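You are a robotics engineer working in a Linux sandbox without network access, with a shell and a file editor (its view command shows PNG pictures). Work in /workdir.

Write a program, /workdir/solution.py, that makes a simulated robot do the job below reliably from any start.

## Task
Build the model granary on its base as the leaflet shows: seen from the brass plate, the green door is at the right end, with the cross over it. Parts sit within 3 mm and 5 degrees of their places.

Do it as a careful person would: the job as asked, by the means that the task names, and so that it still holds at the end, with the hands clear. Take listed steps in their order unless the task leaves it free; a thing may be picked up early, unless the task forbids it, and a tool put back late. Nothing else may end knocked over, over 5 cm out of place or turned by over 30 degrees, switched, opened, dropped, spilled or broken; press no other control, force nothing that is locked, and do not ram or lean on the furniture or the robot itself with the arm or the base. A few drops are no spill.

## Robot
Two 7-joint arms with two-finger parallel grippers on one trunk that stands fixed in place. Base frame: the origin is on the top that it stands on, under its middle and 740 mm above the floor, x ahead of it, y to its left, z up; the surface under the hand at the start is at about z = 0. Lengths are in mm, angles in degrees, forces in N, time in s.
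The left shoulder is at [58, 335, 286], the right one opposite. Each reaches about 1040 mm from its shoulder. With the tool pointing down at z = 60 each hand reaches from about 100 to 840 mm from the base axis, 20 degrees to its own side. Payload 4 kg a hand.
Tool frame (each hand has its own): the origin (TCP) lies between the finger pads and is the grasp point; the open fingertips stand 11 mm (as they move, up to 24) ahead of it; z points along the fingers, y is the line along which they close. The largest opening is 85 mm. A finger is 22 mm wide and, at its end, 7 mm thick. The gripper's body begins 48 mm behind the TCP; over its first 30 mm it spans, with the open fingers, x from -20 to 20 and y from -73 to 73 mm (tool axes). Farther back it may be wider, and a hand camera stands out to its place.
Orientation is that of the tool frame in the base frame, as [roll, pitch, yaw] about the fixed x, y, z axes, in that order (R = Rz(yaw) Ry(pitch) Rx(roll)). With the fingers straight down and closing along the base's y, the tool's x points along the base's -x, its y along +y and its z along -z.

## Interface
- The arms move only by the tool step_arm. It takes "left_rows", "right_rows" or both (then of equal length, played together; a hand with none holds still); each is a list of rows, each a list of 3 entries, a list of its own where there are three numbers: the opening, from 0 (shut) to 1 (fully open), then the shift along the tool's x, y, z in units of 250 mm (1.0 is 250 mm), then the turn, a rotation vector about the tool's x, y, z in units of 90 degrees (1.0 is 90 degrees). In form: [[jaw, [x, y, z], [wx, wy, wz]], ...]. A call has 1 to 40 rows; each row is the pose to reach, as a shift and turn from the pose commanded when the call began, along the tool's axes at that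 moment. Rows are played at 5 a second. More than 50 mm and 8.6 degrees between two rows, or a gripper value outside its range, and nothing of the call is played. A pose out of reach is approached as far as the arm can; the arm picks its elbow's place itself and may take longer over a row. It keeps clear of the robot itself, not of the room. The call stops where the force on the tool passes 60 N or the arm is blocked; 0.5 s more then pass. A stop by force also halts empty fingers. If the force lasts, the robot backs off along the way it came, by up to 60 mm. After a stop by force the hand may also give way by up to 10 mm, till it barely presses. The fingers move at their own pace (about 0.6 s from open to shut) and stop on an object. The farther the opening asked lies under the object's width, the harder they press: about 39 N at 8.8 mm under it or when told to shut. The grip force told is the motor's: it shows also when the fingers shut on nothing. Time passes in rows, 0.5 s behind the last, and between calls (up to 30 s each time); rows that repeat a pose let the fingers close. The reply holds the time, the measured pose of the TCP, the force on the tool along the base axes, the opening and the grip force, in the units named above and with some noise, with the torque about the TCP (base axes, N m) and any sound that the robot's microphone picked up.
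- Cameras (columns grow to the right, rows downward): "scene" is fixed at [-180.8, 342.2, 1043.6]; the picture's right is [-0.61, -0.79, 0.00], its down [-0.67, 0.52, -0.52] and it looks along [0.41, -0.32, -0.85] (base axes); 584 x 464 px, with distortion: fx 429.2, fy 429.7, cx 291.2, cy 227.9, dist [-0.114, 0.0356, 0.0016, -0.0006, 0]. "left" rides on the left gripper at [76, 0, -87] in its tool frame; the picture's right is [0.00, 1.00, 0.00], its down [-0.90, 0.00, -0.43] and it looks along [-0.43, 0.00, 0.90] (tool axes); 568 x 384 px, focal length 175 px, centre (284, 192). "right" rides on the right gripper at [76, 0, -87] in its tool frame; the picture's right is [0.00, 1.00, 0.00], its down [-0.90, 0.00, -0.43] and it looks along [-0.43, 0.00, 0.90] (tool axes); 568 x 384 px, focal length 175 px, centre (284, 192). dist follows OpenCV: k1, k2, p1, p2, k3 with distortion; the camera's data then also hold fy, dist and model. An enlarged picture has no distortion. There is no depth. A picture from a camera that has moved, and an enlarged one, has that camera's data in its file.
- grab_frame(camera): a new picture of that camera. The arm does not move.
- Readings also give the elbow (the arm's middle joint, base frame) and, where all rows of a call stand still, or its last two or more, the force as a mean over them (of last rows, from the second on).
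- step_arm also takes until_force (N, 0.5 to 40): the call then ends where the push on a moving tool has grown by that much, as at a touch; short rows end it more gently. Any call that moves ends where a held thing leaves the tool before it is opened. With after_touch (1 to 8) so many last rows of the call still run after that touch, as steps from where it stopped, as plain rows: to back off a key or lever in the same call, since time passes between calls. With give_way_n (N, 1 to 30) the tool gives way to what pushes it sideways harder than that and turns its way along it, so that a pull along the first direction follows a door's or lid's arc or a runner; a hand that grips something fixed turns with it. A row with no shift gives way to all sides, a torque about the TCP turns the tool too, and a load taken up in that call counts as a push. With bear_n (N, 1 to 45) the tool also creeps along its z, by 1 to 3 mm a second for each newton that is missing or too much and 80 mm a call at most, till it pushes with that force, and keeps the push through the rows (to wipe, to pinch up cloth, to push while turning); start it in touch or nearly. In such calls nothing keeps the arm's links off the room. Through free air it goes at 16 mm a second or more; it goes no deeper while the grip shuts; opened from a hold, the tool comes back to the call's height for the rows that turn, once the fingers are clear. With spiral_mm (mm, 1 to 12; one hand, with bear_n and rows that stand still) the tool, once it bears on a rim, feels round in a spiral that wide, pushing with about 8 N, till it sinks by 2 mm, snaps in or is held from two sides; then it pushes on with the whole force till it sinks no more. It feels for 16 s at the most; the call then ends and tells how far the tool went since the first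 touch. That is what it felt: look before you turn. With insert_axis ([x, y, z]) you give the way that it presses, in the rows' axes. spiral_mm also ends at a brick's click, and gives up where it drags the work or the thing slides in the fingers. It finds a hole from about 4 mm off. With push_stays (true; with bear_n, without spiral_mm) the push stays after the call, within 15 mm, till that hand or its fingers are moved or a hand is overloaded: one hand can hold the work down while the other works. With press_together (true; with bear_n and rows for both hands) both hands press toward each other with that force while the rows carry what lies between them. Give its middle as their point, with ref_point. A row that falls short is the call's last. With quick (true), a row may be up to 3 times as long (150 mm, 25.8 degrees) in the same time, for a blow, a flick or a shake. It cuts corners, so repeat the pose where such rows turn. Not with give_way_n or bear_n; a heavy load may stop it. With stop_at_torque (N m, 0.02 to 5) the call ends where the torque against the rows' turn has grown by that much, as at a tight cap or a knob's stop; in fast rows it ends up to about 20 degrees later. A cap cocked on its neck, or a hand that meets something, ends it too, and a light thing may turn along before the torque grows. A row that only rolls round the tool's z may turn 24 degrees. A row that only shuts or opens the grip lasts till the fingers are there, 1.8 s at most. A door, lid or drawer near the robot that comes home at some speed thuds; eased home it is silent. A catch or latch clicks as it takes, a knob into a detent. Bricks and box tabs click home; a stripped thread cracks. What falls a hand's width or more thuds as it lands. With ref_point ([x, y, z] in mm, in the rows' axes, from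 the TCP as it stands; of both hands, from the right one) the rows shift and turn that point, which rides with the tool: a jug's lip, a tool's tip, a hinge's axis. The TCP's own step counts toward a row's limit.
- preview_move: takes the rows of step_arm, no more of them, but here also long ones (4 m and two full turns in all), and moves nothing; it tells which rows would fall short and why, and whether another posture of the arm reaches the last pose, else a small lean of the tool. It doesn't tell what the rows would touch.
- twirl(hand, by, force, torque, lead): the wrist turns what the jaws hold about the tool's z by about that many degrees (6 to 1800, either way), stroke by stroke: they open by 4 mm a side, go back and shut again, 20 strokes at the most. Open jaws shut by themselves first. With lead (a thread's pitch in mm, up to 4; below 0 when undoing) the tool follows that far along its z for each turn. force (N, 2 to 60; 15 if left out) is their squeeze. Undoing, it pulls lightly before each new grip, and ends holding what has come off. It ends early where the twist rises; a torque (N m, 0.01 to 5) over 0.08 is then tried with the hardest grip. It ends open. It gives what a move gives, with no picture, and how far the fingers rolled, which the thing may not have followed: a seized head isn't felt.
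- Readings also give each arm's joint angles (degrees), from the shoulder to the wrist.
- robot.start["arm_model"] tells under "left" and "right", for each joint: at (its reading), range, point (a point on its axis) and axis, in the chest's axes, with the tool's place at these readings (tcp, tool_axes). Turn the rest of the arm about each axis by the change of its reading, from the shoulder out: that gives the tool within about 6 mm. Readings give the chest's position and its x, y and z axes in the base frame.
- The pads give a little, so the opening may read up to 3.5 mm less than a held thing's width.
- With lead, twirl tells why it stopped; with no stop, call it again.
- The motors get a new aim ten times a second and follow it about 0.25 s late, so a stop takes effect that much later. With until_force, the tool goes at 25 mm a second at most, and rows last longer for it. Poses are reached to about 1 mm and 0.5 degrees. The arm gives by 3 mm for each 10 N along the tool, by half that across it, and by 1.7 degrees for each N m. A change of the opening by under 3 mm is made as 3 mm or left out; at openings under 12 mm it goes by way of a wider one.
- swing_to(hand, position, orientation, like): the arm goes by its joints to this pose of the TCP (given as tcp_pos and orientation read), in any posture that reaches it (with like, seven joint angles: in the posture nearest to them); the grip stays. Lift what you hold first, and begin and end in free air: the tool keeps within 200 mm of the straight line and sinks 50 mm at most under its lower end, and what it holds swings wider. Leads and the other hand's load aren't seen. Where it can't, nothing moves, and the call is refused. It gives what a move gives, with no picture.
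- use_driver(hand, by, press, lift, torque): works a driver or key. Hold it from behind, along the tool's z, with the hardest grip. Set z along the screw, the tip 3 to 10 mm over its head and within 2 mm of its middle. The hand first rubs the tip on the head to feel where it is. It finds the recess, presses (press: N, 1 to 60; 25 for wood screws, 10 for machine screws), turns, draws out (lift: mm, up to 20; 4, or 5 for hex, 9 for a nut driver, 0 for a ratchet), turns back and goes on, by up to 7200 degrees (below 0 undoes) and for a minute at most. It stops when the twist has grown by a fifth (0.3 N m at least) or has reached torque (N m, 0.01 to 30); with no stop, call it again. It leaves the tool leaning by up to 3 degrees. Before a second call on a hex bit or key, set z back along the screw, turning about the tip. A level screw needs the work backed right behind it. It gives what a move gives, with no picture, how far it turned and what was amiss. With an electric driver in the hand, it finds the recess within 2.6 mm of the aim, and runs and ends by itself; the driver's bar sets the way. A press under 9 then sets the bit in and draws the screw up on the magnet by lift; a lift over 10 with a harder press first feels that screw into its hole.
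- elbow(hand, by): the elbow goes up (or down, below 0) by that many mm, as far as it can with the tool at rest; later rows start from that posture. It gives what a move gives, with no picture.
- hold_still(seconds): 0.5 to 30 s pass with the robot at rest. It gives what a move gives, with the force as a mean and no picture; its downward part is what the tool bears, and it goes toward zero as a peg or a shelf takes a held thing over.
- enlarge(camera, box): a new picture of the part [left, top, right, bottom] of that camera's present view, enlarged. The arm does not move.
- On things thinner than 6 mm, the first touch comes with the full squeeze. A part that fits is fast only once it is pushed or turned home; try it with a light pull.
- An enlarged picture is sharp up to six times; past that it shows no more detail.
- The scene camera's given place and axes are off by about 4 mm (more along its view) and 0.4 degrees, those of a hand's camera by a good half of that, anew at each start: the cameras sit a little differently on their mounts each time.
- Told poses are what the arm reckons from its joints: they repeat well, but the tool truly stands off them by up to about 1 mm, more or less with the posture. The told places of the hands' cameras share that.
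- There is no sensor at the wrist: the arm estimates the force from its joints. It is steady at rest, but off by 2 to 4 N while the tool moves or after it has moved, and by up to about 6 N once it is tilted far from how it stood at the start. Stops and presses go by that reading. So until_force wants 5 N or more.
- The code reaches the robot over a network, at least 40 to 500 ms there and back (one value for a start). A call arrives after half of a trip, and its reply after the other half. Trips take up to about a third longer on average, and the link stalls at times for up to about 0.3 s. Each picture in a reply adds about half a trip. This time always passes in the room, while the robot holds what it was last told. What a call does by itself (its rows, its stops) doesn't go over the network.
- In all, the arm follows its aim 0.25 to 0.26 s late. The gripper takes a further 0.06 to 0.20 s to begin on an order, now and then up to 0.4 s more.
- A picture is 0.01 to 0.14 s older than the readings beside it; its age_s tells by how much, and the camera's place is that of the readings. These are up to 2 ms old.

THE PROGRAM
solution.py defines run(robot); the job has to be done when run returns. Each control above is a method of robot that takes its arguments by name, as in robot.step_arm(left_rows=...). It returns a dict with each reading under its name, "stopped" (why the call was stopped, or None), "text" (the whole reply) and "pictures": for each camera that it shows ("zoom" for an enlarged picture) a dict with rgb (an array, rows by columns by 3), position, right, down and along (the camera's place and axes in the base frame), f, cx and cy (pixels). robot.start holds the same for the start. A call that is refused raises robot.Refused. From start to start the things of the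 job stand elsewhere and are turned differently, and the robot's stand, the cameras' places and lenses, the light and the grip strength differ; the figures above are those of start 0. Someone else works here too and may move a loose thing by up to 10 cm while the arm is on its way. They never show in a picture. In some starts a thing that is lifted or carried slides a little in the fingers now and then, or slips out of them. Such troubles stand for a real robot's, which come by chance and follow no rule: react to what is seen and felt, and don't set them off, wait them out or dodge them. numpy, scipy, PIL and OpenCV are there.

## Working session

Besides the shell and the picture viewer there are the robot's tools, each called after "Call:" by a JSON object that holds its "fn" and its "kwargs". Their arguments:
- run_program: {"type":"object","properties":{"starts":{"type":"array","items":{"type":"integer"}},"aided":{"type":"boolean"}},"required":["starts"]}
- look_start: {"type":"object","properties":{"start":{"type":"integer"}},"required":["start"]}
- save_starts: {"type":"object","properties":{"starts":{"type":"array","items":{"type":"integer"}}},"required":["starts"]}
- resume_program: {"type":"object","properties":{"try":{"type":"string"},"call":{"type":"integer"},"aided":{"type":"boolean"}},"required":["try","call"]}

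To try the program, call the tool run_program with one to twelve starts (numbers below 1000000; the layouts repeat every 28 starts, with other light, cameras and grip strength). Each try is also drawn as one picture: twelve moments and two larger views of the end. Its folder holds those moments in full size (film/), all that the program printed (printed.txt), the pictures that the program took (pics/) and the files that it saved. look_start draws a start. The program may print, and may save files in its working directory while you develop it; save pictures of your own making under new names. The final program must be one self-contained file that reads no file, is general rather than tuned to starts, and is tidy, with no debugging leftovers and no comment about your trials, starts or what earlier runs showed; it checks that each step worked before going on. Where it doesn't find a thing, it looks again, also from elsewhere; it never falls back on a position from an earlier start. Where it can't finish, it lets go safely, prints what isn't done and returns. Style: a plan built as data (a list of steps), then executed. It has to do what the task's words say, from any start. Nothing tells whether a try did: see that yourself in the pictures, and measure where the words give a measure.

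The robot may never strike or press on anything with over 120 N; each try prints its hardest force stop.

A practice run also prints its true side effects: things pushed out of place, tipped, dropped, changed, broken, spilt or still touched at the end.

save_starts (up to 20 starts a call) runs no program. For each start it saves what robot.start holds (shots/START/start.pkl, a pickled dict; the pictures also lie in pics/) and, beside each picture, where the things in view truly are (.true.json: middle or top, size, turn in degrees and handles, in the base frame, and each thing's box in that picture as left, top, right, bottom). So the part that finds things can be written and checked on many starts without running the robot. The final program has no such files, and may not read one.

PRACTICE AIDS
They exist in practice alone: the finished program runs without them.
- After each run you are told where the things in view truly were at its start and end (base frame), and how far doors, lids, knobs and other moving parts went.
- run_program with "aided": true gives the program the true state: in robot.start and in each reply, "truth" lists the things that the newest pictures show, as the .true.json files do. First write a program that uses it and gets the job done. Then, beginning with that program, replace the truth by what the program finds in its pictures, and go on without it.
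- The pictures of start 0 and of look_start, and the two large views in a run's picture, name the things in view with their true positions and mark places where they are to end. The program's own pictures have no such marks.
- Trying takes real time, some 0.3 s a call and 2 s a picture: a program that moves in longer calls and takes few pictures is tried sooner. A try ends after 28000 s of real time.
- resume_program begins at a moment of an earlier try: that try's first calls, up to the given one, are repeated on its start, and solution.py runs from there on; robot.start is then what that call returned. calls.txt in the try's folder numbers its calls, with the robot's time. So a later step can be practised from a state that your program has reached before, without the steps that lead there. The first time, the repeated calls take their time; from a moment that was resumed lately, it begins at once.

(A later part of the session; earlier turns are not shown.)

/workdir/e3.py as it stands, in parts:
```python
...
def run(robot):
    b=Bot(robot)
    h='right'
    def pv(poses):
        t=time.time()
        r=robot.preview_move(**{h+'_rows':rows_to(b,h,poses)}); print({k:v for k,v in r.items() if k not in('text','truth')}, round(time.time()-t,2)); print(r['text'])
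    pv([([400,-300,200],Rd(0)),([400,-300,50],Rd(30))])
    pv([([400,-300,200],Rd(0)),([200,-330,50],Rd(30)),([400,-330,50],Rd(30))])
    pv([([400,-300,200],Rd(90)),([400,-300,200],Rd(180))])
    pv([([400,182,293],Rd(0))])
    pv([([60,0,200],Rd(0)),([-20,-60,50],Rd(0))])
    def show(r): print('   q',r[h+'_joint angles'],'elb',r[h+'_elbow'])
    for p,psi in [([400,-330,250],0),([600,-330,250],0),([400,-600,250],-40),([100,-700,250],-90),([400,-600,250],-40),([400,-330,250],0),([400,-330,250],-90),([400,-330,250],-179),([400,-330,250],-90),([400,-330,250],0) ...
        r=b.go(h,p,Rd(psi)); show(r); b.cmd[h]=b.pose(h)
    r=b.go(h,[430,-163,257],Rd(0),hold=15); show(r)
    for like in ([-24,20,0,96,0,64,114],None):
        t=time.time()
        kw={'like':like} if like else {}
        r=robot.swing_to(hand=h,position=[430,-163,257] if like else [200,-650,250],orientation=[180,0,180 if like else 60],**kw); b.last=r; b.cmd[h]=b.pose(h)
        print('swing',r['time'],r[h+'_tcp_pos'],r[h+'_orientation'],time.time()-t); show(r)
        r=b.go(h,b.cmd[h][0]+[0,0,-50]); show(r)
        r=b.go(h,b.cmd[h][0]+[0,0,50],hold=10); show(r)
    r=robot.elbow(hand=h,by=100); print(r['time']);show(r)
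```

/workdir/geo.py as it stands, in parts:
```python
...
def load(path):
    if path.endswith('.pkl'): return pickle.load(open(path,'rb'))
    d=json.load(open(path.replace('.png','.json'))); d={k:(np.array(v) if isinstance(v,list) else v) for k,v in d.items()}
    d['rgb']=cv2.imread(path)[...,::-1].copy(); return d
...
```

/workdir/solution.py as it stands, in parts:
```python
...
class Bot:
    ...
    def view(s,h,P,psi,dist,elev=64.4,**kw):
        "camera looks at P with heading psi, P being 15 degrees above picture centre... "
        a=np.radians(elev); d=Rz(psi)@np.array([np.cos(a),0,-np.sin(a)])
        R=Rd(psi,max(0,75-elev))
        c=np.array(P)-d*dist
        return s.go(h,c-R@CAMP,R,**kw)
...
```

```bash
mkdir -p /workdir/src && cd /workdir/src && cat > a_geom.py <<'E'
"""Build the model granary on its base, as its leaflet shows.

The hand cameras survey the table, and every thing is found by matching its known shape.  Each part
is then measured, picked up, measured again in the hand beside its seat, lowered by feel and checked.
Lengths are in mm and angles in degrees; a pose is a 4 x 4 matrix in the robot's base frame.
"""
import itertools
from collections import namedtuple

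import cv2
import numpy as np
from scipy import ndimage
from scipy.spatial import ConvexHull
from scipy.spatial.transform import Rotation

UP = np.array([0.0, 0.0, 1.0])


class Trouble(Exception):
    """A step did not work."""


# ---------------------------------------------------------------- poses

def shift(x=0.0, y=0.0, z=0.0):
    pose = np.eye(4)
    pose[:3, 3] = x, y, z
    return pose


def turn(x=0.0, y=0.0, z=0.0):
    """The pose turned by a rotation vector."""
    pose = np.eye(4)
    pose[:3, :3] = Rotation.from_rotvec([x, y, z], degrees=True).as_matrix()
    return pose


def inverse(pose):
    back = np.eye(4)
    back[:3, :3] = pose[:3, :3].T
    back[:3, 3] = -pose[:3, 3] @ pose[:3, :3]
    return back


def carry(pose, points):
    return np.asarray(points, float) @ pose[:3, :3].T + pose[:3, 3]


def nudge(pose, move):
    """The pose shifted by move[:3] and turned about its own origin by move[3:], in base axes."""
    moved = turn(*move[3:]) @ pose
    moved[:3, 3] = pose[:3, 3] + move[:3]
    return moved


def offset(start, end):
    """The move that nudges one pose into another."""
    spin = Rotation.from_matrix(end[:3, :3] @ start[:3, :3].T).as_rotvec(degrees=True)
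    return np.concatenate([end[:3, 3] - start[:3, 3], spin])


def apart(start, end):
    """Distance and angle between two poses."""
    move = offset(start, end)
    return np.linalg.norm(move[:3]), np.linalg.norm(move[3:])


def unit(vectors):
    return vectors / (np.linalg.norm(vectors, axis=-1, keepdims=True) + 1e-12)


def bearing(vector):
    return np.degrees(np.arctan2(vector[1], vector[0]))


def wrap(angle):
    return (angle + 180.0) % 360.0 - 180.0


# ---------------------------------------------------------------- shapes

def box(x, y, z):
    """Corners of a box; each extent is a pair of bounds or a centred width."""
    spans = [span if np.ndim(span) else (-span / 2, span / 2) for span in (x, y, z)]
    return np.array(list(itertools.product(*spans)), float)


def oblong(width, depth, z, x=0.0, y=0.0):
    return np.array([[x + a * width / 2, y + b * depth / 2, z] for a, b in ((-1, -1), (1, -1), (1, 1), (-1, 1))])


def circle(diameter, z, x=0.0, y=0.0, sides=24):
    angles = np.arange(sides) * 2 * np.pi / sides
    return np.column_stack([x + diameter / 2 * np.cos(angles), y + diameter / 2 * np.sin(angles), np.full(sides, z)])


def loft(*outlines):
    return np.vstack(outlines)


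def slab(x, profile):
    """A (y, z) profile drawn out along x."""
    return np.array([[end, y, z] for end in x for y, z in profile], float)


def mirrored(points, axis):
    return points * np.where(np.arange(3) == axis, -1, 1)


class Solid:
    """A convex piece, as its face planes and the edges between them."""

    def __init__(self, corners):
        hull = ConvexHull(corners)
        self.corners = hull.points[hull.vertices]
        self.planes = np.unique(hull.equations.round(5) + 0.0, axis=0)
        self.centre = (self.corners.min(0) + self.corners.max(0)) / 2
        self.radius = np.linalg.norm(self.corners - self.centre, axis=1).max()
        self.triangles = hull.points[hull.simplices]
        self.edges = []
        for face, others in enumerate(hull.neighbors):
            for k, other in enumerate(others):
                normals = hull.equations[[face, other], :3]
                if other > face and normals[0] @ normals[1] < 0.99999:
                    self.edges.append([*hull.points[np.delete(hull.simplices[face], k)], *normals])

    def distance(self, points):
        """At most the distance to the surface; below zero inside."""
        return (points @ self.planes[:, :3].T + self.planes[:, 3]).max(-1)

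    def blocks(self, eye, points):
        """Which of the points this piece hides from the eye."""
        start = self.planes[:, :3] @ eye + self.planes[:, 3] + 0.15
        slope = (points - eye) @ self.planes[:, :3].T
        reach = -start / np.where(np.abs(slope) < 1e-9, 1e-9, slope)
        enter = np.where(slope <= -1e-9, reach, 0.0).max(1)
        leave = np.where(slope > -1e-9, reach, 1.0).min(1)
        return np.maximum(enter, 0.0) < np.minimum(leave, 1.0)


class Shape:
    """Convex pieces, and marks: outlines of holes and panels, each with the normal of its face."""

    def __init__(self, pieces, marks=()):
        self.solids = [Solid(piece) for piece in pieces]
        self.corners = np.vstack([solid.corners for solid in self.solids])
        self.centre = (self.corners.min(0) + self.corners.max(0)) / 2
        self.radius = np.linalg.norm(self.corners - self.centre, axis=1).max()
        edges = [edge for solid in self.solids for edge in solid.edges]
        edges += [[a, b, normal, normal] for outline, normal in marks for a, b in zip(outline, np.roll(outline, 1, 0))]
        self.edges = np.array(edges, float)
        self._skins = {}

    def distance(self, points):
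        return np.min([solid.distance(points) for solid in self.solids], axis=0)

    def skin(self, spacing):
        """Points spread over the surface."""
        if spacing not in self._skins:
            points = []
            for a, b, c in np.vstack([solid.triangles for solid in self.solids]):
                steps = int(np.ceil(max(np.linalg.norm(side) for side in (b - a, c - a, c - b)) * 2 / spacing))
                i, j = np.triu_indices(steps + 1)
                points.append(a + np.outer(i, b - a) / steps + np.outer(steps - j, c - a) / steps)
            points = np.vstack([self.corners] + points)
            first = np.unique(np.round(points / spacing), axis=0, return_index=True)[1]
            self._skins[spacing] = points[np.union1d(first, np.arange(len(self.corners)))]
        return self._skins[spacing]


Body = namedtuple("Body", "shape pose")


def hidden(eye, points, bodies):
    """Which of the points the bodies hide from the eye."""
    covered = np.zeros(len(points), bool)
    rays = unit(points - eye)
    for shape, pose in bodies:
        near = np.linalg.norm(np.cross(rays, carry(pose, shape.centre) - eye), axis=1) < shape.radius
        near &= ~covered
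        if near.any():
            back = inverse(pose)
            local_eye, local = carry(back, eye), carry(back, points[near])
            covered[near] = np.any([solid.blocks(local_eye, local) for solid in shape.solids], axis=0)
    return covered


def clearance(points, bodies, enough):
    """How near the points come to the bodies, if that is less than enough."""
    least = enough
    for shape, pose in bodies:
        near = np.linalg.norm(points - carry(pose, shape.centre), axis=1) < shape.radius + least
        if near.any():
            local = carry(inverse(pose), points[near])
            for solid in shape.solids:
                close = local[np.linalg.norm(local - solid.centre, axis=1) < solid.radius + least]
                if len(close):
                    least = min(least, solid.distance(close).min())
    return least


E
cat > b_grip.py <<'E'
# ---------------------------------------------------------------- the gripper

OPENING = 85.0
WRIST = 309.5
_grippers = {}


def fingertip(width):
    """How far the fingertips stand ahead of the TCP at an opening."""
    return 24.2 - 57.15 + np.sqrt(57.15 ** 2 - (width / 2 - 5.3) ** 2)


def gripper(width):
    """The hand's shape at an opening, as (fingers, everything behind them)."""
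    width = round(2 * width) / 2
    if width not in _grippers:
        y, z = width / 2, fingertip(width)
        finger = [box(22, (y, y + 7.5), (z - 37.5, z)), box(16, (y + 7.5, y + 14.5), (z - 40, z - 7))]
        linkage = slab((-19.5, 19.5), [(y + 1, z - 39), (y + 17, z - 38), (y + 34, z - 47), (73, -70), (70, -96), (8, -80)])
        hand = [linkage, mirrored(linkage, 1), box(40, 84, (-95, -47)),
                loft(circle(80, -85, sides=10), circle(80, -230, sides=10)),
                loft(circle(80, -230, sides=10), circle(110, -300, sides=10), circle(100, -360, sides=10)),
                box((-57, -30), 34, (-123, -81)), box((35, 80), 96, (-176, -135))]
        _grippers[width] = Shape(finger + [mirrored(piece, 1) for piece in finger]), Shape(hand)
    return _grippers[width]


CAMERA_CASE = Shape([box((38, 98), 28, (-125, -80))])


E
cat > d_fit.py <<'E'
# ---------------------------------------------------------------- pictures and fitting shapes to them

class View:
    """A picture with its camera's pose (x right, y down, z ahead) and whatever of the robot is in the way."""

    def __init__(self, picture, mount=np.eye(4), screens=()):
        self.rgb = picture["rgb"]
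        self.pose = np.eye(4)
        self.pose[:3] = np.column_stack([picture[key] for key in ("right", "down", "along", "position")])
        self.pose = self.pose @ mount
        self.eye = self.pose[:3, 3]
        self.focus = picture["f"]
        self.centre = np.array([picture["cx"], picture["cy"]]) - 0.5
        self.size = np.array(self.rgb.shape[1::-1])
        self.screens = list(screens)
        self._smooth = None

    def project(self, points):
        local = (points - self.eye) @ self.pose[:3, :3]
        return self.centre + self.focus * local[..., :2] / np.maximum(local[..., 2:], 1e-3)

    def shows(self, pixels, margin=0):
        return ((pixels >= margin) & (pixels <= self.size - 1 - margin)).all(-1)

    def colours(self, pixels):
        if self._smooth is None:
            self._smooth = cv2.GaussianBlur(self.rgb.astype(np.float32), (0, 0), 0.7)
        flat = pixels.reshape(len(pixels), -1, 2).astype(np.float32)
        found = cv2.remap(self._smooth, flat, None, cv2.INTER_LINEAR, borderMode=cv2.BORDER_REPLICATE)
        return found.reshape(pixels.shape[:-1] + (3,))


Trace = namedtuple("Trace", "points pixels normals levers contrast scale")
Fit = namedtuple("Fit", "pose support count")


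def edge_points(body, view, others, pitch):
    """Points on those edges of a body that the view shows, and the stretch of edge that each stands for."""
    shape, pose = body
    ends, normals = carry(pose, shape.edges[:, :2]), shape.edges[:, 2:] @ pose[:3, :3].T
    facing = np.einsum("ekj,ej->ek", normals, unit(view.eye - ends.mean(1)))
    sharp = np.einsum("ej,ej->e", normals[:, 0], normals[:, 1])
    sharp = (sharp < 0.8) | (sharp > 0.99999)
    ends = ends[(facing.max(1) > 0.08) & sharp | (facing.max(1) > 0) & (facing.min(1) <= 0) & ~sharp]
    ends = ends[((ends - view.eye) @ view.pose[:3, 2] > 20).all(1)]
    lengths = np.linalg.norm(np.diff(view.project(ends), axis=1)[:, 0], axis=1)
    counts = np.where(lengths > 1.0, np.clip(np.round(lengths / pitch), 1, 300), 0).astype(int)
    edge = np.repeat(np.arange(len(ends)), counts)
    stretch = (ends[edge, 1] - ends[edge, 0]) / counts[edge, None]
    points = ends[edge, 0] + stretch * (np.arange(len(edge)) - (np.cumsum(counts) - counts)[edge] + 0.5)[:, None]
    keep = view.shows(view.project(points), 3)
    keep[keep] = ~hidden(view.eye, points[keep], [body, *others, *view.screens])
    return points[keep], stretch[keep]


def trace(body, view, others, reach, pitch):
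    """The contrast across a body's edges, out to reach pixels, and how a move of the body shifts each edge."""
    points, stretch = edge_points(body, view, others, pitch)
    if not len(points):
        return None
    pixels = view.project(points)
    along = view.project(points + stretch / 2) - view.project(points - stretch / 2)
    normals = unit(along) @ np.array([[0.0, 1.0], [-1.0, 0.0]])
    across = np.arange(-reach - 1, reach + 2)[:, None, None] * normals[:, None, None]
    strips = pixels[:, None, None] + across + np.linspace(-0.4, 0.4, 5)[:, None] * along[:, None, None]
    profile = view.colours(strips).mean(2)
    contrast = np.linalg.norm(profile[:, 2:] - profile[:, :-2], axis=2) / (0.02 * profile[:, 1:-1].mean(2) + 2.0)
    pull = np.stack([((view.project(points + 0.01 * axis) - pixels) * normals).sum(1) / 0.01 for axis in np.eye(3)], 1)
    levers = np.hstack([pull, np.radians(np.cross(points - body.pose[:3, 3], pull))])
    return Trace(points, pixels, normals, levers, contrast, np.linalg.norm(pull, axis=1))


def traces(body, views, others, reach, pitch=7.0):
    found = [one for one in (trace(body, view, others, reach, pitch) for view in views) if one]
    return Trace(*map(np.concatenate, zip(*found))) if found else None


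def edginess(contrast):
    """From 0 for grain to 1 for a plain edge."""
    return contrast ** 2 / (contrast ** 2 + 9.0)


def nearest_edges(found):
    """For each point, the offset in pixels of the edge that suits it best, and how plain that edge is."""
    contrast = found.contrast
    reach = contrast.shape[1] // 2
    before, middle, after = contrast[:, :-2], contrast[:, 1:-1], contrast[:, 2:]
    offsets = np.arange(1 - reach, reach)
    merit = np.where((middle >= before) & (middle > after), edginess(middle), 0.0)
    rows, best = np.arange(len(merit)), (merit * np.exp(-(offsets / reach) ** 2 * 1.5)).argmax(1)
    before, middle, after = before[rows, best], middle[rows, best], after[rows, best]
    fraction = np.clip((after - before) / np.maximum(2 * (2 * middle - before - after), 1e-6), -0.5, 0.5)
    return offsets[best] + fraction, merit[rows, best]


def search(body, views, others, axes):
    """The best pose within the moves spanned by the columns of axes, by random trials on a blurred edge score."""
    dice = np.random.default_rng(0)
    pose = body.pose
    for share in (1.0, 0.35):
        probe = traces(Body(body.shape, pose), views, others, 1, 14.0)
        if probe is None:
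            break
        reach = int(np.clip(np.percentile(np.abs(probe.levers @ axes).sum(1), 80) * share, 4, 90))
        found = traces(Body(body.shape, pose), views, others, reach, max(7.0, len(probe.points) / 25.0))
        merit = edginess(found.contrast)
        merit = merit * (found.contrast >= ndimage.maximum_filter1d(found.contrast, 3, axis=1))
        merit = ndimage.maximum_filter1d(merit, 1 + 2 * (reach // 20), axis=1)
        merit = np.pad(ndimage.gaussian_filter1d(merit, 0.6 + reach / 25, axis=1), ((0, 0), (1, 1)))
        levers = (found.levers @ axes).astype(np.float32)
        rows = np.arange(len(merit)) * merit.shape[1]
        trials = dice.uniform(-share, share, (4000, axes.shape[1]))
        trials[0] = 0.0
        for spread in (0.12, 0.05, 0.02, 0.0):
            places = np.clip(trials.astype(np.float32) @ levers.T + (reach + 1.5), 0, 2 * reach + 2).astype(int)
            scores = merit.ravel()[places + rows].mean(1) * (1.0 - 0.05 * (trials ** 2).mean(1))
            best = trials[np.argsort(-scores)[:20]]
            trials = np.vstack([best, best.repeat(40, 0) + dice.normal(0, spread * share, (800, axes.shape[1]))])
        pose = nudge(pose, axes @ best[0])
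    return pose


def settle(body, views, others, axes, prior):
    """The pose that lays the body's edges on the nearest ones in the views, staying loosely near the prior."""
    pose, support, count = body.pose, 0.0, 0
    for reach in (6, 4, 3):
        found = traces(Body(body.shape, pose), views, others, reach)
        if found is None:
            return Fit(pose, 0.0, 0)
        offsets, merit = nearest_edges(found)
        levers = found.levers @ axes
        strayed = np.linalg.lstsq(axes, offset(prior, pose), rcond=None)[0]
        step = np.zeros(axes.shape[1])
        for _ in range(6):
            weights = merit / (1.0 + ((offsets - levers @ step) / (reach / 4)) ** 2) ** 2 / 4.0
            step = np.linalg.solve((levers.T * weights) @ levers + np.eye(len(step)), (levers.T * weights) @ offsets - strayed)
        pose = nudge(pose, axes @ step)
        support, count = np.mean(merit * np.exp(-((offsets - levers @ step) / 1.5) ** 2)), len(merit)
    return Fit(pose, support, count)


def freedom(slack, frame=np.eye(4)):
    """Moves of the given sizes along and about a frame's axes, as columns; a size of zero leaves one out."""
    return (np.kron(np.eye(2), frame[:3, :3]) * slack)[:, np.array(slack) > 0]


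def fit(body, views, others, wide, fine):
    """Search for a body within the wide moves, then settle it with the fine ones."""
    pose = body.pose if wide is None else search(body, views, others, wide)
    return settle(Body(body.shape, pose), views, others, fine, pose)


E
cat > f_arm.py <<'E'
# ---------------------------------------------------------------- one arm

DOWN = np.diag([-1.0, 1.0, -1.0, 1.0])
LENS = np.array([[0.0, -0.902, -0.4317, 75.3], [1.0, 0.0, 0.0, 0.0], [0.0, -0.4317, 0.902, -87.1], [0.0, 0.0, 0.0, 1.0]])
UPPER_ARM, FOREARM = 421.0, 314.5


def between(start, end, step):
    """Poses along the straight way from one pose to another, the last included."""
    move = offset(start, end)
    count = int(max(1, np.ceil(np.linalg.norm(move[:3]) / step), np.ceil(np.linalg.norm(move[3:]) / 8.0)))
    return [nudge(start, move * k / count) for k in range(1, count + 1)]


class Arm:
    """Moves one hand, and takes its pictures."""

    def __init__(self, robot, name):
        self.robot, self.name = robot, name
        model = robot.start["arm_model"][name]
        self.shoulder = np.array([*model["point"][0][:2], model["point"][1][2]]) + robot.start["chest position"]
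        self.side = np.sign(self.shoulder[1])
        self.mount = np.eye(4)
        self.load = None
        self.read(robot.start)
        self.aim, self.jaw = self.pose, min(self.width, OPENING)

    def read(self, reply):
        self.pose = shift(*reply[self.name + "_tcp_pos"])
        self.pose[:3, :3] = Rotation.from_euler("xyz", reply[self.name + "_orientation"], degrees=True).as_matrix()
        self.width = reply[self.name + "_gripper_width"]
        self.squeeze = reply[self.name + "_finger_force"]
        self.force = np.array(reply[self.name + "_ft_force"])
        self.joints = np.array(reply[self.name + "_joint angles"])
        self.elbow = np.array(reply[self.name + "_elbow"])

    def rows(self, poses):
        moves = [offset(np.eye(4), inverse(self.aim) @ pose) for pose in poses]
        return {self.name + "_rows": [[self.jaw / OPENING, list(m[:3] / 250), list(m[3:] / 90)] for m in moves]}

    def can_follow(self, poses):
        """Whether the robot's own preview finds the poses in reach and clear of itself."""
        try:
            reply = self.robot.preview_move(**self.rows(poses))
        except self.robot.Refused:
            return False
        return not any("short" in key for key in reply)

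    def follow(self, poses, **options):
        """Play the poses as rows; returns why the arm stopped early, if it did."""
        for first in range(0, len(poses), 40):
            part = poses[first:first + 40]
            reply = self.robot.step_arm(**self.rows(part), **options)
            self.read(reply)
            distance, angle = apart(self.pose, part[-1])
            if reply["stopped"] or distance > 4.0 or angle > 2.0:
                self.aim = self.pose
                return reply["stopped"] or "fell short"
            self.aim = part[-1]
        return None

    def move(self, goal, step=40.0, **options):
        return self.follow(between(self.aim, goal, step), **options)

    def set_jaw(self, width):
        self.jaw = float(np.clip(width, 0.0, OPENING))
        self.follow([self.aim])

    def polar(self, pose):
        """A pose about the shoulder: radius, azimuth, height, the tool's lean (two) and its spin from mid range."""
        reach = pose[:2, 3] - self.shoulder[:2]
        local = turn(z=-bearing(reach)) @ pose
        axis = np.cross(-UP, local[:3, 2])
        lean = unit(axis) * np.degrees(np.arctan2(np.linalg.norm(axis), -local[2, 2]))
        spin = bearing((turn(*-lean) @ local)[:3, 0])
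        return np.array([np.linalg.norm(reach), bearing(reach), pose[2, 3], lean[0], lean[1], spin])

    def cartesian(self, polar):
        radius, azimuth, height, lean_x, lean_y, spin = polar
        foot = shift(*self.shoulder[:2]) @ turn(z=azimuth) @ shift(radius, 0.0, height)
        return foot @ turn(lean_x, lean_y) @ turn(z=spin + 180.0) @ DOWN

    def polar_now(self):
        polar = self.polar(self.aim)
        wound = -self.side * (self.joints[6] + self.joints[4] * np.cos(np.radians(self.joints[5])))
        polar[5] = wound + wrap(polar[5] - wound)
        return polar

    def strain(self, pose):
        """How awkward the best posture for a pose is: about 0 for an easy one, infinite for none."""
        tool = pose[:3, 2]
        reach = pose[:3, 3] - WRIST * tool - self.shoulder
        span = np.linalg.norm(reach)
        if not 252.0 < span < 728.0:
            return np.inf
        ahead = reach / span
        side = unit(np.cross(UP, ahead))
        out = (span ** 2 + UPPER_ARM ** 2 - FOREARM ** 2) / (2 * span)
        swivel = np.radians(np.arange(-60.0, 61.0, 10.0))[:, None]
        elbow = out * ahead + np.sqrt(UPPER_ARM ** 2 - out ** 2) * (np.cos(swivel) * np.cross(ahead, side) + np.sin(swivel) * side)
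        fore = unit(reach - elbow)
        hinge, wrist = unit(np.cross(elbow, fore)), unit(np.cross(fore, tool))
        angles = np.degrees(np.arccos(np.clip([(hinge * wrist).sum(1), fore @ tool, -wrist @ pose[:3, 1]], -1, 1)))
        cost = (swivel[:, 0] / 1.2) ** 2 + (angles[0] / 120.0) ** 2 + np.clip((20.0 - angles[1]) / 15.0, 0, None)
        cost += np.clip((angles[1] - 100.0) / 12.0, 0, None) ** 2 + np.clip((angles[2] - 135.0) / 25.0, 0, None) ** 2
        cost[(angles[0] > 160.0) | (angles[1] > 113.0) | (angles[2] > 168.0)] = np.inf
        return cost.min() + np.clip((span - 700.0) / 28.0, 0, None) ** 2 + np.clip((275.0 - span) / 23.0, 0, None) ** 2

    def hand(self, pose=None, width=None):
        return [Body(shape, self.pose if pose is None else pose) for shape in gripper(self.width if width is None else width)]

    def enlarge(self, box_):
        picture = self.robot.enlarge(camera=self.name, box=[float(side) for side in box_])["pictures"]["zoom"]
        return View(picture, self.mount, self.hand())

    def photograph(self, points):
        """A picture enlarged as far as it can be with the points in it."""
        local = carry(inverse(self.pose @ LENS @ self.mount), points)
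        size = np.array([568.0, 384.0])
        pixels = np.clip(size / 2 + 175.3 * local[:, :2] / np.maximum(local[:, 2:], 1.0), 0, size)
        half = size / 2 * np.clip((np.ptp(pixels, axis=0) / size).max(), 1 / 6, 1.0)
        middle = np.clip((pixels.min(0) + pixels.max(0)) / 2, half, size - half)
        return self.enlarge([*(middle - half), *(middle + half)])


E
cd ..; cat > devtail.py <<'E'
import pickle, time
def dump(name,view,arm,**kw):
    pickle.dump(dict(rgb=view.rgb,pose=view.pose,focus=view.focus,centre=view.centre,tool=arm.pose,width=arm.width,hand=arm.name,joints=arm.joints,**kw),open(name+'.pkl','wb'))
def arc(arm,a,b):
    n=int(max(1,np.ceil(np.linalg.norm([b[0]-a[0],np.radians(b[1]-a[1])*max(a[0],b[0]),b[2]-a[2]])/42),np.ceil((np.linalg.norm((b-a)[3:5])+abs(b[5]-a[5]+b[1]-a[1])+.3*abs(b[1]-a[1]))/8)))
    return [arm.cartesian(a+(b-a)*k/n) for k in range(1,n+1)]
def travel(arm,goal,z=260):
    a=arm.polar_now(); b=arm.polar(goal); a1=a.copy(); b1=b.copy(); a1[2]=max(a[2],z); b1[2]=max(b[2],z)
    for q in (a1,b1):
        while not np.isfinite(arm.strain(arm.cartesian(q))) and q[0]>450: q[0]-=10
    path=arc(arm,a,a1)+arc(arm,a1,b1)+arc(arm,b1,b)
    if not arm.can_follow(path[::-3][::-1]): print('cannot',goal[:3,3],b.round()); return False
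    r=arm.follow(path)
    if r: print('stopped',r)
    return not r
def viewpose(P,heading,dist,off,lean=0):
    "tool leaning forward by lean; the target lies off degrees ahead of the tool axis"
    R=turn(z=heading)@turn(y=-lean)@DOWN
    d=R[:3,:3]@np.array([-np.sin(np.radians(off)),0,np.cos(np.radians(off))])
    R[:3,3]=np.array(P)-d*dist-R[:3,:3]@LENS[:3,3]
    return R
E
cat > e6.py <<'E'
def run(robot):
    A={h:Arm(robot,h) for h in('left','right')}
    def shots(h,name,P,size,views):
        arm=A[h]
        for k,(hd,dist,off,lean) in enumerate(views):
            g=viewpose(P,hd,dist,off,lean)
            if not np.isfinite(arm.strain(g)): print('strain',name,k); continue
            if travel(arm,g,max(180,min(g[2,3],260))):
                for j,(Q,s) in enumerate([(P,size)] if np.ndim(size)==0 else size):
                    dump(f'{name}_{k}_{j}',arm.photograph(np.array(Q)+np.vstack([np.eye(3),-np.eye(3)])*s/2),arm)
    B=shift(363,-229,0)@turn(z=-79)
    travel(A['left'],A['left'].cartesian([400,10,350,0,0,0]))
    shots('right','base',[363,-229,22],[([363,-229,22],290),(carry(B,[78,0,22]),90),(carry(B,[-78,0,22]),90)],[(-79,220,10,0),(-169,220,10,0),(101,220,10,0),(-100,260,20,20),(130,260,20,20),(-40,300,20,10)])
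    shots('right','pil',[209,-108,38],90,[(150,190,25,20),(-160,190,25,20),(110,200,25,20),(-110,200,25,10)])
    F=shift(243,-530,0)@turn(z=25)
    shots('right','floor',[243,-530,10],[([243,-530,10],250),(carry(F,[90,0,10]),100),(carry(F,[0,0,20]),80)],[(115,200,10,0),(-155,200,10,0),(170,230,25,20),(60,230,20,15)])
    shots('right','gab',[476,-505,60],[([476,-505,60],150),([476,-505,20],240)],[(-90,270,25,15),(90,270,25,15),(176,270,15,0),(-45,280,20,20),(135,280,25,10)])
    shots('right','wall',[605,-530,45],260,[(-84,260,20,0),(96,260,20,0),(-20,280,25,15),(-50,280,25,10)])
    shots('right','cross',[557,-268,30],75,[(-40,200,25,20),(-70,200,25,10),(75,220,25,15),(20,200,25,20)])
    shots('right','pinn',[695,-665,25],85,[(-60,240,25,15),(-5,260,25,25),(-95,220,25,10)])
    shots('right','leaf',[690,-140,100],420,[(-20,400,20,15)])
    travel(A['right'],A['right'].cartesian([400,-20,350,0,0,0]))
    shots('left','roof',[517,30,35],[([517,30,35],290),([500,130,60],70),([535,-70,60],70)],[(-80,260,15,0),(-170,260,15,0),(-70,280,25,25),(0,280,25,15),(100,280,20,10)])
    shots('left','cap',[346,172,6],55,[(-120,160,25,10),(120,160,25,10),(180,160,10,0)])
    shots('left','tray',[293,5,15],200,[(-100,250,15,0),(150,250,25,10)])
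    shots('left','mast',[0,0,60],260,[(-150,400,25,20),(-110,400,25,25)])
E
cat src/a_geom.py src/b_grip.py src/d_fit.py src/f_arm.py devtail.py e6.py > solution.py; python3 - <<'E'
import pickle, solution as S, numpy as np
class R: pass
for s in (0,8):
  r=R(); r.start=pickle.load(open(f'shots/{s}/start.pkl','rb'))
  for h in('left','right'):
    a=S.Arm(r,h); print(a.shoulder,a.polar_now().round(1),S.apart(a.cartesian(a.polar_now()),a.pose),a.strain(a.pose),a.strain(a.cartesian([400,0,300,0,0,0])), S.apart(S.View(r.start['pictures'][h]).pose,a.pose@S.LENS))
E
```

```text
[ 60.1 329.9 285.9] [ 391.1  -22.2  293.7   -0.    -0.  -157.8] (np.float64(5.684341886080802e-14), np.float64(8.754144660999765e-15)) 0.15406045055286088 4.751202579702702e-13 (np.float64(0.7810249675906539), np.float64(0.059083820195809544))
[  60.1 -330.1  285.9] [405.9  24.3 257.   -0.    0.  155.7] (np.float64(6.355287432313019e-14), np.float64(2.8330928382826884e-14)) 0.11715583995083255 4.751202579702702e-13 (np.float64(0.46904157598231627), np.float64(0.04600875529994235))
[ 60.  330.  285.6] [3.722e+02 2.440e+01 3.078e+02 1.000e-01 0.000e+00 1.557e+02] (np.float64(0.0), np.float64(5.7295843419115036e-11)) 0.12189180941879843 4.749683976704713e-13 (np.float64(0.5239841320094185), np.float64(0.1017013696941507))
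[  60.  -330.   285.6] [ 4.777e+02  4.870e+01  3.257e+02  1.000e-01 -1.000e-01  1.316e+02] (np.float64(2.1316282072803006e-14), np.float64(5.729587225713437e-11)) 1.2453500110481672e-06 4.749683976704713e-13 (np.float64(0.7814049841175297), np.float64(0.06648814643377697))
```

Call:
{"fn": "run_program", "kwargs": {"starts": [0], "aided": true}}

```text
start 0: the program crashed; ended at 3 s after 3 calls; force stops 0; side effects: none; picture: runs/010_start0/film.png
truly, at the start (base frame, mm): granary base middle [363.0, -229.0, 11.0], turned -79.0 degrees; granary pillar middle [488.0, 283.0, 39.0], turned 127.0 degrees; pillar capstone middle [379.0, -24.0, 6.0], turned -75.0 degrees; granary pillar middle [445.0, 216.0, 39.0], turned 11.0 degrees; pillar capstone middle [106.0, 88.0, 6.0], turned -123.0 degrees; granary pillar middle [159.0, -126.0, 39.0], turned 101.0 degrees; pillar capstone middle [261.0, 164.0, 6.0], turned -109.0 degrees; granary pillar middle [209.0, -108.0, 39.0], turned 5.0 degrees; pillar capstone middle [381.0, 266.0, 6.0], turned 114.0 degrees; granary pillar middle [370.0, 34.0, 39.0], turned 52.0 degrees; pillar capstone middle [346.0, 172.0, 6.0], turned 77.0 degrees; granary pillar middle [215.0, -262.0, 39.0], turned 179.0 degrees; pillar capstone middle [193.0, 309.0, 6.0], turned 24.0 degrees; granary floor middle [243.0, -530.0, 19.0], turned 25.0 degrees; door gable middle [478.0, -477.0, 59.0], turned 86.0 degrees; plain gable middle [474.0, -532.0, 59.0], turned -94.0 degrees
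truly, at the end (base frame, mm): granary base middle [363.0, -229.0, 11.0], turned -79.0 degrees; granary pillar middle [488.0, 283.0, 39.0], turned 127.0 degrees; pillar capstone middle [379.0, -24.0, 6.0], turned -75.0 degrees; granary pillar middle [445.0, 216.0, 39.0], turned 11.0 degrees; pillar capstone middle [106.0, 88.0, 6.0], turned -123.0 degrees; granary pillar middle [159.0, -126.0, 39.0], turned 101.0 degrees; pillar capstone middle [261.0, 164.0, 6.0], turned -109.0 degrees; granary pillar middle [209.0, -108.0, 39.0], turned 5.0 degrees; pillar capstone middle [381.0, 266.0, 6.0], turned 114.0 degrees; granary pillar middle [370.0, 34.0, 39.0], turned 52.0 degrees; pillar capstone middle [346.0, 172.0, 6.0], turned 77.0 degrees; granary pillar middle [215.0, -262.0, 39.0], turned 179.0 degrees; pillar capstone middle [193.0, 309.0, 6.0], turned 24.0 degrees; granary floor middle [243.0, -530.0, 19.0], turned 25.0 degrees; door gable middle [478.0, -477.0, 59.0], turned 86.0 degrees; plain gable middle [474.0, -532.0, 59.0], turned -94.0 degrees
cannot [454.0231012  399.35927107 350.        ] [400.  10. 350.   0.  -0.  -0.]
Traceback (most recent call last):
AttributeError: 'list' object has no attribute 'ndim'

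During handling of the above exception, another exception occurred:

Traceback (most recent call last):
  File "solution.py", line 542, in run
    shots('right','base',[363,-229,22],[([363,-229,22],290),(carry(B,[78,0,22]),90),(carry(B,[-78,0,22]),90)],[(-79,220,10,0),(-169,220,10,0),(101,220,10,0),(-100,260,20,20),(130,260,20,20),(-40,300,20,10)])
    ~~~~~^^^^^^^^^^^^^^^^^^^^^^^^^^^^^^^^^^^^^^^^^^^^^^^^^^^^^^^^^^^^^^^^^^^^^^^^^^^^^^^^^^^^^^^^^^^^^^^^^^^^^^^^^^^^^^^^^^^^^^^^^^^^^^^^^^^^^^^^^^^^^^^^^^^^^^^^^^^^^^^^^^^^^^^^^^^^^^^^^^^^^^^^^^^^^^^^^^^^^^
  File "solution.py", line 538, in shots
    for j,(Q,s) in enumerate([(P,size)] if np.ndim(size)==0 else size):
                                           ~~~~~~~^^^^^^
ValueError: setting an array element with a sequence. The requested array has an inhomogeneous shape after 2 dimensions. The detected shape was (3, 2) + inhomogeneous part.
```

```bash
cd /workdir; sed -i 's/if np.ndim(size)==0 else/if isinstance(size,int) else/' e6.py
python3 - <<'E'
s=open('devtail.py').read()
s=s.replace("""print('cannot',goal[:3,3],b.round()); return False""","""
        try: why=arm.robot.preview_move(**arm.rows(path[::-3][::-1]))['text']
        except Exception as e: why=repr(e)
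        print('cannot',goal[:3,3].round(),b.round(),why); return False""")
open('devtail.py','w').write(s)
E
cat src/a_geom.py src/b_grip.py src/d_fit.py src/f_arm.py devtail.py e6.py > solution.py
```

```text
(no output)
```

Call:
{"fn": "run_program", "kwargs": {"starts": [0], "aided": true}}

```text
start 0: the program ran to its end; ended at 145 s after 146 calls; force stops 0; side effects: none; picture: runs/011_start0/film.png
truly, at the start (base frame, mm): granary base middle [363.0, -229.0, 11.0], turned -79.0 degrees; granary pillar middle [488.0, 283.0, 39.0], turned 127.0 degrees; pillar capstone middle [379.0, -24.0, 6.0], turned -75.0 degrees; granary pillar middle [445.0, 216.0, 39.0], turned 11.0 degrees; pillar capstone middle [106.0, 88.0, 6.0], turned -123.0 degrees; granary pillar middle [159.0, -126.0, 39.0], turned 101.0 degrees; pillar capstone middle [261.0, 164.0, 6.0], turned -109.0 degrees; granary pillar middle [209.0, -108.0, 39.0], turned 5.0 degrees; pillar capstone middle [381.0, 266.0, 6.0], turned 114.0 degrees; granary pillar middle [370.0, 34.0, 39.0], turned 52.0 degrees; pillar capstone middle [346.0, 172.0, 6.0], turned 77.0 degrees; granary pillar middle [215.0, -262.0, 39.0], turned 179.0 degrees; pillar capstone middle [193.0, 309.0, 6.0], turned 24.0 degrees; granary floor middle [243.0, -530.0, 19.0], turned 25.0 degrees; door gable middle [478.0, -477.0, 59.0], turned 86.0 degrees; plain gable middle [474.0, -532.0, 59.0], turned -94.0 degrees
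truly, at the end (base frame, mm): granary base middle [363.0, -229.0, 11.0], turned -79.0 degrees; granary pillar middle [488.0, 283.0, 39.0], turned 127.0 degrees; pillar capstone middle [379.0, -24.0, 6.0], turned -75.0 degrees; granary pillar middle [445.0, 216.0, 39.0], turned 11.0 degrees; pillar capstone middle [106.0, 88.0, 6.0], turned -123.0 degrees; granary pillar middle [159.0, -126.0, 39.0], turned 101.0 degrees; pillar capstone middle [261.0, 164.0, 6.0], turned -109.0 degrees; granary pillar middle [209.0, -108.0, 39.0], turned 5.0 degrees; pillar capstone middle [381.0, 266.0, 6.0], turned 114.0 degrees; granary pillar middle [370.0, 34.0, 39.0], turned 52.0 degrees; pillar capstone middle [346.0, 172.0, 6.0], turned 77.0 degrees; granary pillar middle [215.0, -262.0, 39.0], turned 179.0 degrees; pillar capstone middle [193.0, 309.0, 6.0], turned 24.0 degrees; granary floor middle [243.0, -530.0, 19.0], turned 25.0 degrees; door gable middle [478.0, -477.0, 59.0], turned 86.0 degrees; plain gable middle [474.0, -532.0, 59.0], turned -94.0 degrees
he arm reaches the last pose)
cannot [ 526. -555.  217.] [518. -26. 217.   3.   9. -19.] right hand would fall short: row 10 (row 10: joint 7 at its end (1 is at the shoulder); short by 4.0 mm and 110.0 degrees; another posture of the arm reaches the last pose)
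cannot [ 559. -475.  202.] [520. -16. 202.  -6.  -8. 146.] right hand would fall short: row 9, 10, 11, 12, 13, 14 (row 9: joint 7 at its end (1 is at the shoulder); short by 1.0 mm and 106.0 degrees; another posture of the arm reaches the last pose)
cannot [ 526. -242.  115.] [474.  11. 115. -15. -13. 129.] right hand would fall short: row 10, 11, 12, 13, 14, 15, 16 (row 10: joint 7 at its end (1 is at the shoulder); short by 6.0 mm and 117.0 degrees; another posture of the arm reaches the last pose)
cannot [ 548. -244.  121.] [496.  10. 121. -10.  -2. 100.] right hand would fall short: row 9, 10, 11, 12, 13, 14, 15 (row 9: joint 6, 7 at its end (1 is at the shoulder); short by 7.0 mm and 129.0 degrees; another posture of the arm reaches the last pose)
cannot [ 666. -614.  144.] [669. -25. 144.  -9. -12. 145.] right hand would fall short: row 9, 10, 11, 12, 13, 14 (row 9: joint 7 at its end (1 is at the shoulder); short by 8.0 mm and 94.0 degrees; another posture of the arm reaches the last pose)
cannot [ 698. -628.  133.] [704. -25. 133.  -9.  -3. 110.] right hand would fall short: row 10, 11, 12, 13, 14 (row 10: joint 7 at its end (1 is at the shoulder); short by 2.0 mm and 102.0 degrees; another posture of the arm reaches the last pose)
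cannot [564. -94. 363.] [556.  25. 363. -11. -11. 135.] right hand would fall short: row 10, 11, 12, 13, 14, 15, 16, 17, 18 (row 10: joint 7 at its end (1 is at the shoulder); short by 15.0 mm and 137.0 degrees; another posture of the arm reaches the last pose)
cannot [518.  22. 199.] [552. -34. 199.   0.  -0. 134.] left hand would fall short: row 9, 10, 11, 12, 13 (row 9: joint 6, 7 at its end (1 is at the shoulder); short by 5.0 mm and 85.0 degrees; another posture of the arm reaches the last pose)
cannot [509.  29. 199.] [541. -34. 199.   0.  -0.  44.] left hand would fall short: row 9 (row 9: joint 6, 7 at its end (1 is at the shoulder); short by 5.0 mm and 92.0 degrees; another posture of the arm reaches the last pose)
cannot [480. 133. 168.] [463. -25. 168. -18. -18. 135.] left hand would fall short: row 9, 10, 11, 12, 13 (row 9: joint 6, 7 at its end (1 is at the shoulder); short by 3.0 mm and 80.0 degrees; another posture of the arm reaches the last pose)
```

```bash
cd /workdir; python3 - <<'E'
s=open('src/f_arm.py').read()
s=s.replace('''        moves = [offset(np.eye(4), inverse(self.aim) @ pose) for pose in poses]
        return {self.name + "_rows": [[self.jaw / OPENING, list(m[:3] / 250), list(m[3:] / 90)] for m in moves]}
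''','''        rows, spin = [], np.zeros(3)
        for pose in poses:
            move = offset(np.eye(4), inverse(self.aim) @ pose)
            spin = min((move[3:] + 360.0 * k * unit(move[3:]) for k in (0, -1, 1)), key=lambda s: np.linalg.norm(s - spin))
            rows.append([self.jaw / OPENING, (move[:3] / 250).tolist(), (spin / 90).tolist()])
        return {self.name + "_rows": rows}
''')
s=s.replace('''        for first in range(0, len(poses), 40):
            part = poses[first:first + 40]
''','''        while poses:
            count = next((k for k, pose in enumerate(poses[:40]) if apart(self.aim, pose)[1] > 120.0), 40)
            part, poses = poses[:count], poses[count:]
''')
s=s.replace("np.linalg.norm(move[3:]) / 8.0","np.linalg.norm(move[3:]) / 7.0")
open('src/f_arm.py','w').write(s)
s=open('devtail.py').read()
s=s.replace("abs(b[1]-a[1]))/8)","abs(b[1]-a[1]))/7)")
open('devtail.py','w').write(s)
E
cat src/a_geom.py src/b_grip.py src/d_fit.py src/f_arm.py devtail.py e6.py > solution.py
```

```text
(no output)
```

Call:
{"fn": "run_program", "kwargs": {"starts": [0], "aided": true}}

```text
start 0: the program ran to its end; ended at 275 s after 191 calls; force stops 0; side effects: none; picture: runs/012_start0/film.png
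truly, at the start (base frame, mm): granary base middle [363.0, -229.0, 11.0], turned -79.0 degrees; granary pillar middle [488.0, 283.0, 39.0], turned 127.0 degrees; pillar capstone middle [379.0, -24.0, 6.0], turned -75.0 degrees; granary pillar middle [445.0, 216.0, 39.0], turned 11.0 degrees; pillar capstone middle [106.0, 88.0, 6.0], turned -123.0 degrees; granary pillar middle [159.0, -126.0, 39.0], turned 101.0 degrees; pillar capstone middle [261.0, 164.0, 6.0], turned -109.0 degrees; granary pillar middle [209.0, -108.0, 39.0], turned 5.0 degrees; pillar capstone middle [381.0, 266.0, 6.0], turned 114.0 degrees; granary pillar middle [370.0, 34.0, 39.0], turned 52.0 degrees; pillar capstone middle [346.0, 172.0, 6.0], turned 77.0 degrees; granary pillar middle [215.0, -262.0, 39.0], turned 179.0 degrees; pillar capstone middle [193.0, 309.0, 6.0], turned 24.0 degrees; granary floor middle [243.0, -530.0, 19.0], turned 25.0 degrees; door gable middle [478.0, -477.0, 59.0], turned 86.0 degrees; plain gable middle [474.0, -532.0, 59.0], turned -94.0 degrees
truly, at the end (base frame, mm): granary base middle [363.0, -229.0, 11.0], turned -79.0 degrees; granary pillar middle [488.0, 283.0, 39.0], turned 127.0 degrees; pillar capstone middle [379.0, -24.0, 6.0], turned -75.0 degrees; granary pillar middle [445.0, 216.0, 39.0], turned 11.0 degrees; pillar capstone middle [106.0, 88.0, 6.0], turned -123.0 degrees; granary pillar middle [159.0, -126.0, 39.0], turned 101.0 degrees; pillar capstone middle [261.0, 164.0, 6.0], turned -109.0 degrees; granary pillar middle [209.0, -108.0, 39.0], turned 5.0 degrees; pillar capstone middle [381.0, 266.0, 6.0], turned 114.0 degrees; granary pillar middle [370.0, 34.0, 39.0], turned 52.0 degrees; pillar capstone middle [346.0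, 172.0, 6.0], turned 77.0 degrees; granary pillar middle [215.0, -262.0, 39.0], turned 179.0 degrees; pillar capstone middle [193.0, 309.0, 6.0], turned 24.0 degrees; granary floor middle [243.0, -530.0, 19.0], turned 25.0 degrees; door gable middle [478.0, -477.0, 59.0], turned 86.0 degrees; plain gable middle [474.0, -532.0, 59.0], turned -94.0 degrees
strain pil 2
```

```bash
cd /workdir; cat src/a_geom.py src/b_grip.py src/d_fit.py src/f_arm.py > core.py; cat > dev.py <<'E'
from core import *
import pickle, glob
from scipy.optimize import least_squares
np.set_printoptions(precision=2,suppress=True,linewidth=160)
def loadview(f,mount=np.eye(4)):
    d=pickle.load(open(f,'rb')); P=d['pose']
    v=View(dict(rgb=d['rgb'],right=P[:3,0],down=P[:3,1],along=P[:3,2],position=P[:3,3],f=d['focus'],cx=d['centre'][0]+.5,cy=d['centre'][1]+.5),mount,[Body(s,d['tool']) for s in gripper(d['width'])])
    v.told=P; v.tool=d['tool']; v.name=f.split('/')[-1][:-4]; v.d=d; return v
def draw(v,bodies,sc=1,others=(),col=(255,0,255),gain=1.0):
    im=cv2.resize(v.rgb,None,fx=sc,fy=sc,interpolation=cv2.INTER_CUBIC) if sc!=1 else v.rgb.copy()
    if gain!=1: im=np.clip(im*gain,0,255).astype(np.uint8)
    for b in bodies:
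        P,_=edge_points(b,v,[o for o in bodies if o is not b]+list(others),5.0/sc)
        for u in v.project(P): cv2.circle(im,tuple(np.round(((u+.5)*sc-.5)*8).astype(int)),5,col,-1,cv2.LINE_AA,3)
    cv2.putText(im,getattr(v,'name',''),(3,14),0,.5,(255,255,0),1)
    return im
def sheet(ims,n,out='v/a.png',sc=1):
    ims=list(ims)
    while len(ims)%n: ims.append(ims[0]*0)
    im=np.vstack([np.hstack(ims[i:i+n]) for i in range(0,len(ims),n)])
    if sc!=1: im=cv2.resize(im,None,fx=sc,fy=sc,interpolation=cv2.INTER_AREA)
    cv2.imwrite(out,im[...,::-1])
def vray(v,u,w): return unit(v.pose[:3,:3]@np.array([(u-v.centre[0])/v.focus,(w-v.centre[1])/v.focus,1]))
def vonz(v,u,w,z): d=vray(v,u,w); return v.eye+d*(z-v.eye[2])/d[2]
def vtri(*obs):
    A=np.zeros((3,3)); b=np.zeros(3)
    for v,u,w in obs:
        d=vray(v,u,w); M=np.eye(3)-np.outer(d,d); A+=M; b+=M@v.eye
    return np.linalg.solve(A,b)
def ba(fn,par,pose,views,slack=(1,1,0,0,0,1),mount=None,fixed=(),reaches=(10,6,4,3),pervis=0.4,others=()):
    """fit shape parameters, pose, (mount) and a small offset per camera pose"""
    par=dict(par); keys=[k for k in par if k not in fixed]; ax=freedom(slack,pose)
    groups=sorted({tuple(v.tool[:3,3].round(0)) for v in views}); gi=[groups.index(tuple(v.tool[:3,3].round(0))) for v in views]
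    base=[v.told if mount is not None else v.pose.copy() for v in views]
    x0=np.concatenate([[par[k] for k in keys],np.zeros(ax.shape[1]),np.zeros(6),np.zeros(3*len(groups))]); x=x0.copy()
    n1=len(keys); n2=n1+ax.shape[1]; cache={}
    def state(x):
        key=tuple(x[:n1])
        if key not in cache: cache[key]=fn(**{**par,**dict(zip(keys,x[:n1]))})
        M=nudge(np.eye(4),x[n2:n2+6]) if mount is not None else np.eye(4)
        for v,b,g in zip(views,base,gi):
            v.pose=shift(*x[n2+6+3*g:n2+9+3*g])@b@M; v.eye=v.pose[:3,3]
        return Body(cache[key],nudge(pose,ax@x[n1:n2])),M
    for reach in reaches:
        body,_=state(x); meas=[]
        for v in views:
            t=trace(body,v,list(others),reach,9.0)
            if t is None: meas.append(None); continue
            o,m=nearest_edges(t); k=m>.3
            meas.append((t.pixels[k]+t.normals[k]*o[k,None],t.points[k],np.sqrt(m[k]),t.normals[k]))
        def res(x):
            body,_=state(x); E=carry(body.pose,body.shape.edges[:,:2]); out=[]
            for v,m in zip(views,meas):
                if m is None or not len(m[0]): continue
                px,P,w,nr=m; d=E[:,1]-E[:,0]; Q=v.project(E); dq=unit(Q[:,1]-Q[:,0])
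                t=np.clip(((P[:,None]-E[:,0])*d).sum(2)/(d*d).sum(1),0,1)
                dist=np.linalg.norm(P[:,None]-E[:,0]-t[...,None]*d,axis=2)+5*np.abs(nr@dq.T)
                e=dist.argmin(1); n=dq[e]@np.array([[0,1],[-1,0.]]); n*=np.sign((n*nr).sum(1))[:,None]
                out.append(((px-Q[e,0])*n).sum(1)*w)
            out+= [(x[:n1]-x0[:n1])/10,x[n2:n2+6]/[3,3,3,.3,.3,.3],x[n2+6:]/pervis*3]
            return np.concatenate(out)
        for it in range(4):
            r=res(x); J=np.stack([(res(x+1e-2*e)-r)/1e-2 for e in np.eye(len(x))],1); J[np.abs(J)>60]=0
            w=1/(1+(r/(reach/4))**2); npri=len(x)-ax.shape[1]; w[-npri:]=1
            x=x-np.linalg.solve((J.T*w)@J+1e-3*np.eye(len(x)),(J.T*w)@r)
    body,M=state(x); par.update(zip(keys,x[:n1]))
    print({k:round(float(v),2) for k,v in par.items()}); print('pose',body.pose[:3,3],offset(np.eye(4),body.pose)[3:],'medres',np.median(np.abs(r)).round(2),'view offs rms',x[n2+6:].std().round(2))
    if mount is not None: print('mount',x[n2:n2+6], 'offs',x[n2+6:])
    return par,body,M
E
cat > m1.py <<'E'
from dev import *
V=[loadview(f) for f in sorted(glob.glob('runs/012_start0/base_*.pkl'))]
def base(L,W,H,px,py,s,d,pw,p0,p1,pt):
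    return Shape([box(L,W,(0,H)),box(pw,(-W/2-pt,-W/2),(p0,p1))],[(oblong(s,s,H,x*px,y*py),UP) for x in(-1,0,1) for y in(-1,1)])
par=dict(L=270,W=140,H=22,px=76,py=27,s=15,d=10,pw=70,p0=4,p1=18,pt=1)
P=shift(363,-229,0)@turn(z=-79)
par,b,M=ba(base,par,P,V,slack=(1,1,1,0,0,1),mount=1,fixed=('d',),reaches=(25,14,8,5,3))
pickle.dump(M,open('mountR0.pkl','wb'))
sheet([draw(v,[b]) for v in (V[0],V[9],V[13],V[15])],2)
E
time python3 m1.py
```

```text
{'L': 271.0, 'W': 140.49, 'H': 0.61, 'px': 78.36, 'py': 29.12, 's': 14.98, 'd': 10.0, 'pw': 70.95, 'p0': -2.27, 'p1': 17.06, 'pt': 1.87}
pose [ 363.88 -228.33   22.19] [  0.     0.   -79.43] medres 0.2 view offs rms 0.08
mount [-1.19  0.5  -1.21 -0.07 -0.07 -0.23] offs [-0.04  0.06 -0.05  0.07  0.05  0.02  0.14  0.09  0.05 -0.   -0.09  0.07 -0.   -0.01 -0.12 -0.17 -0.1   0.02]
real	0m7.205s
user	0m9.163s
sys	0m0.172s
```

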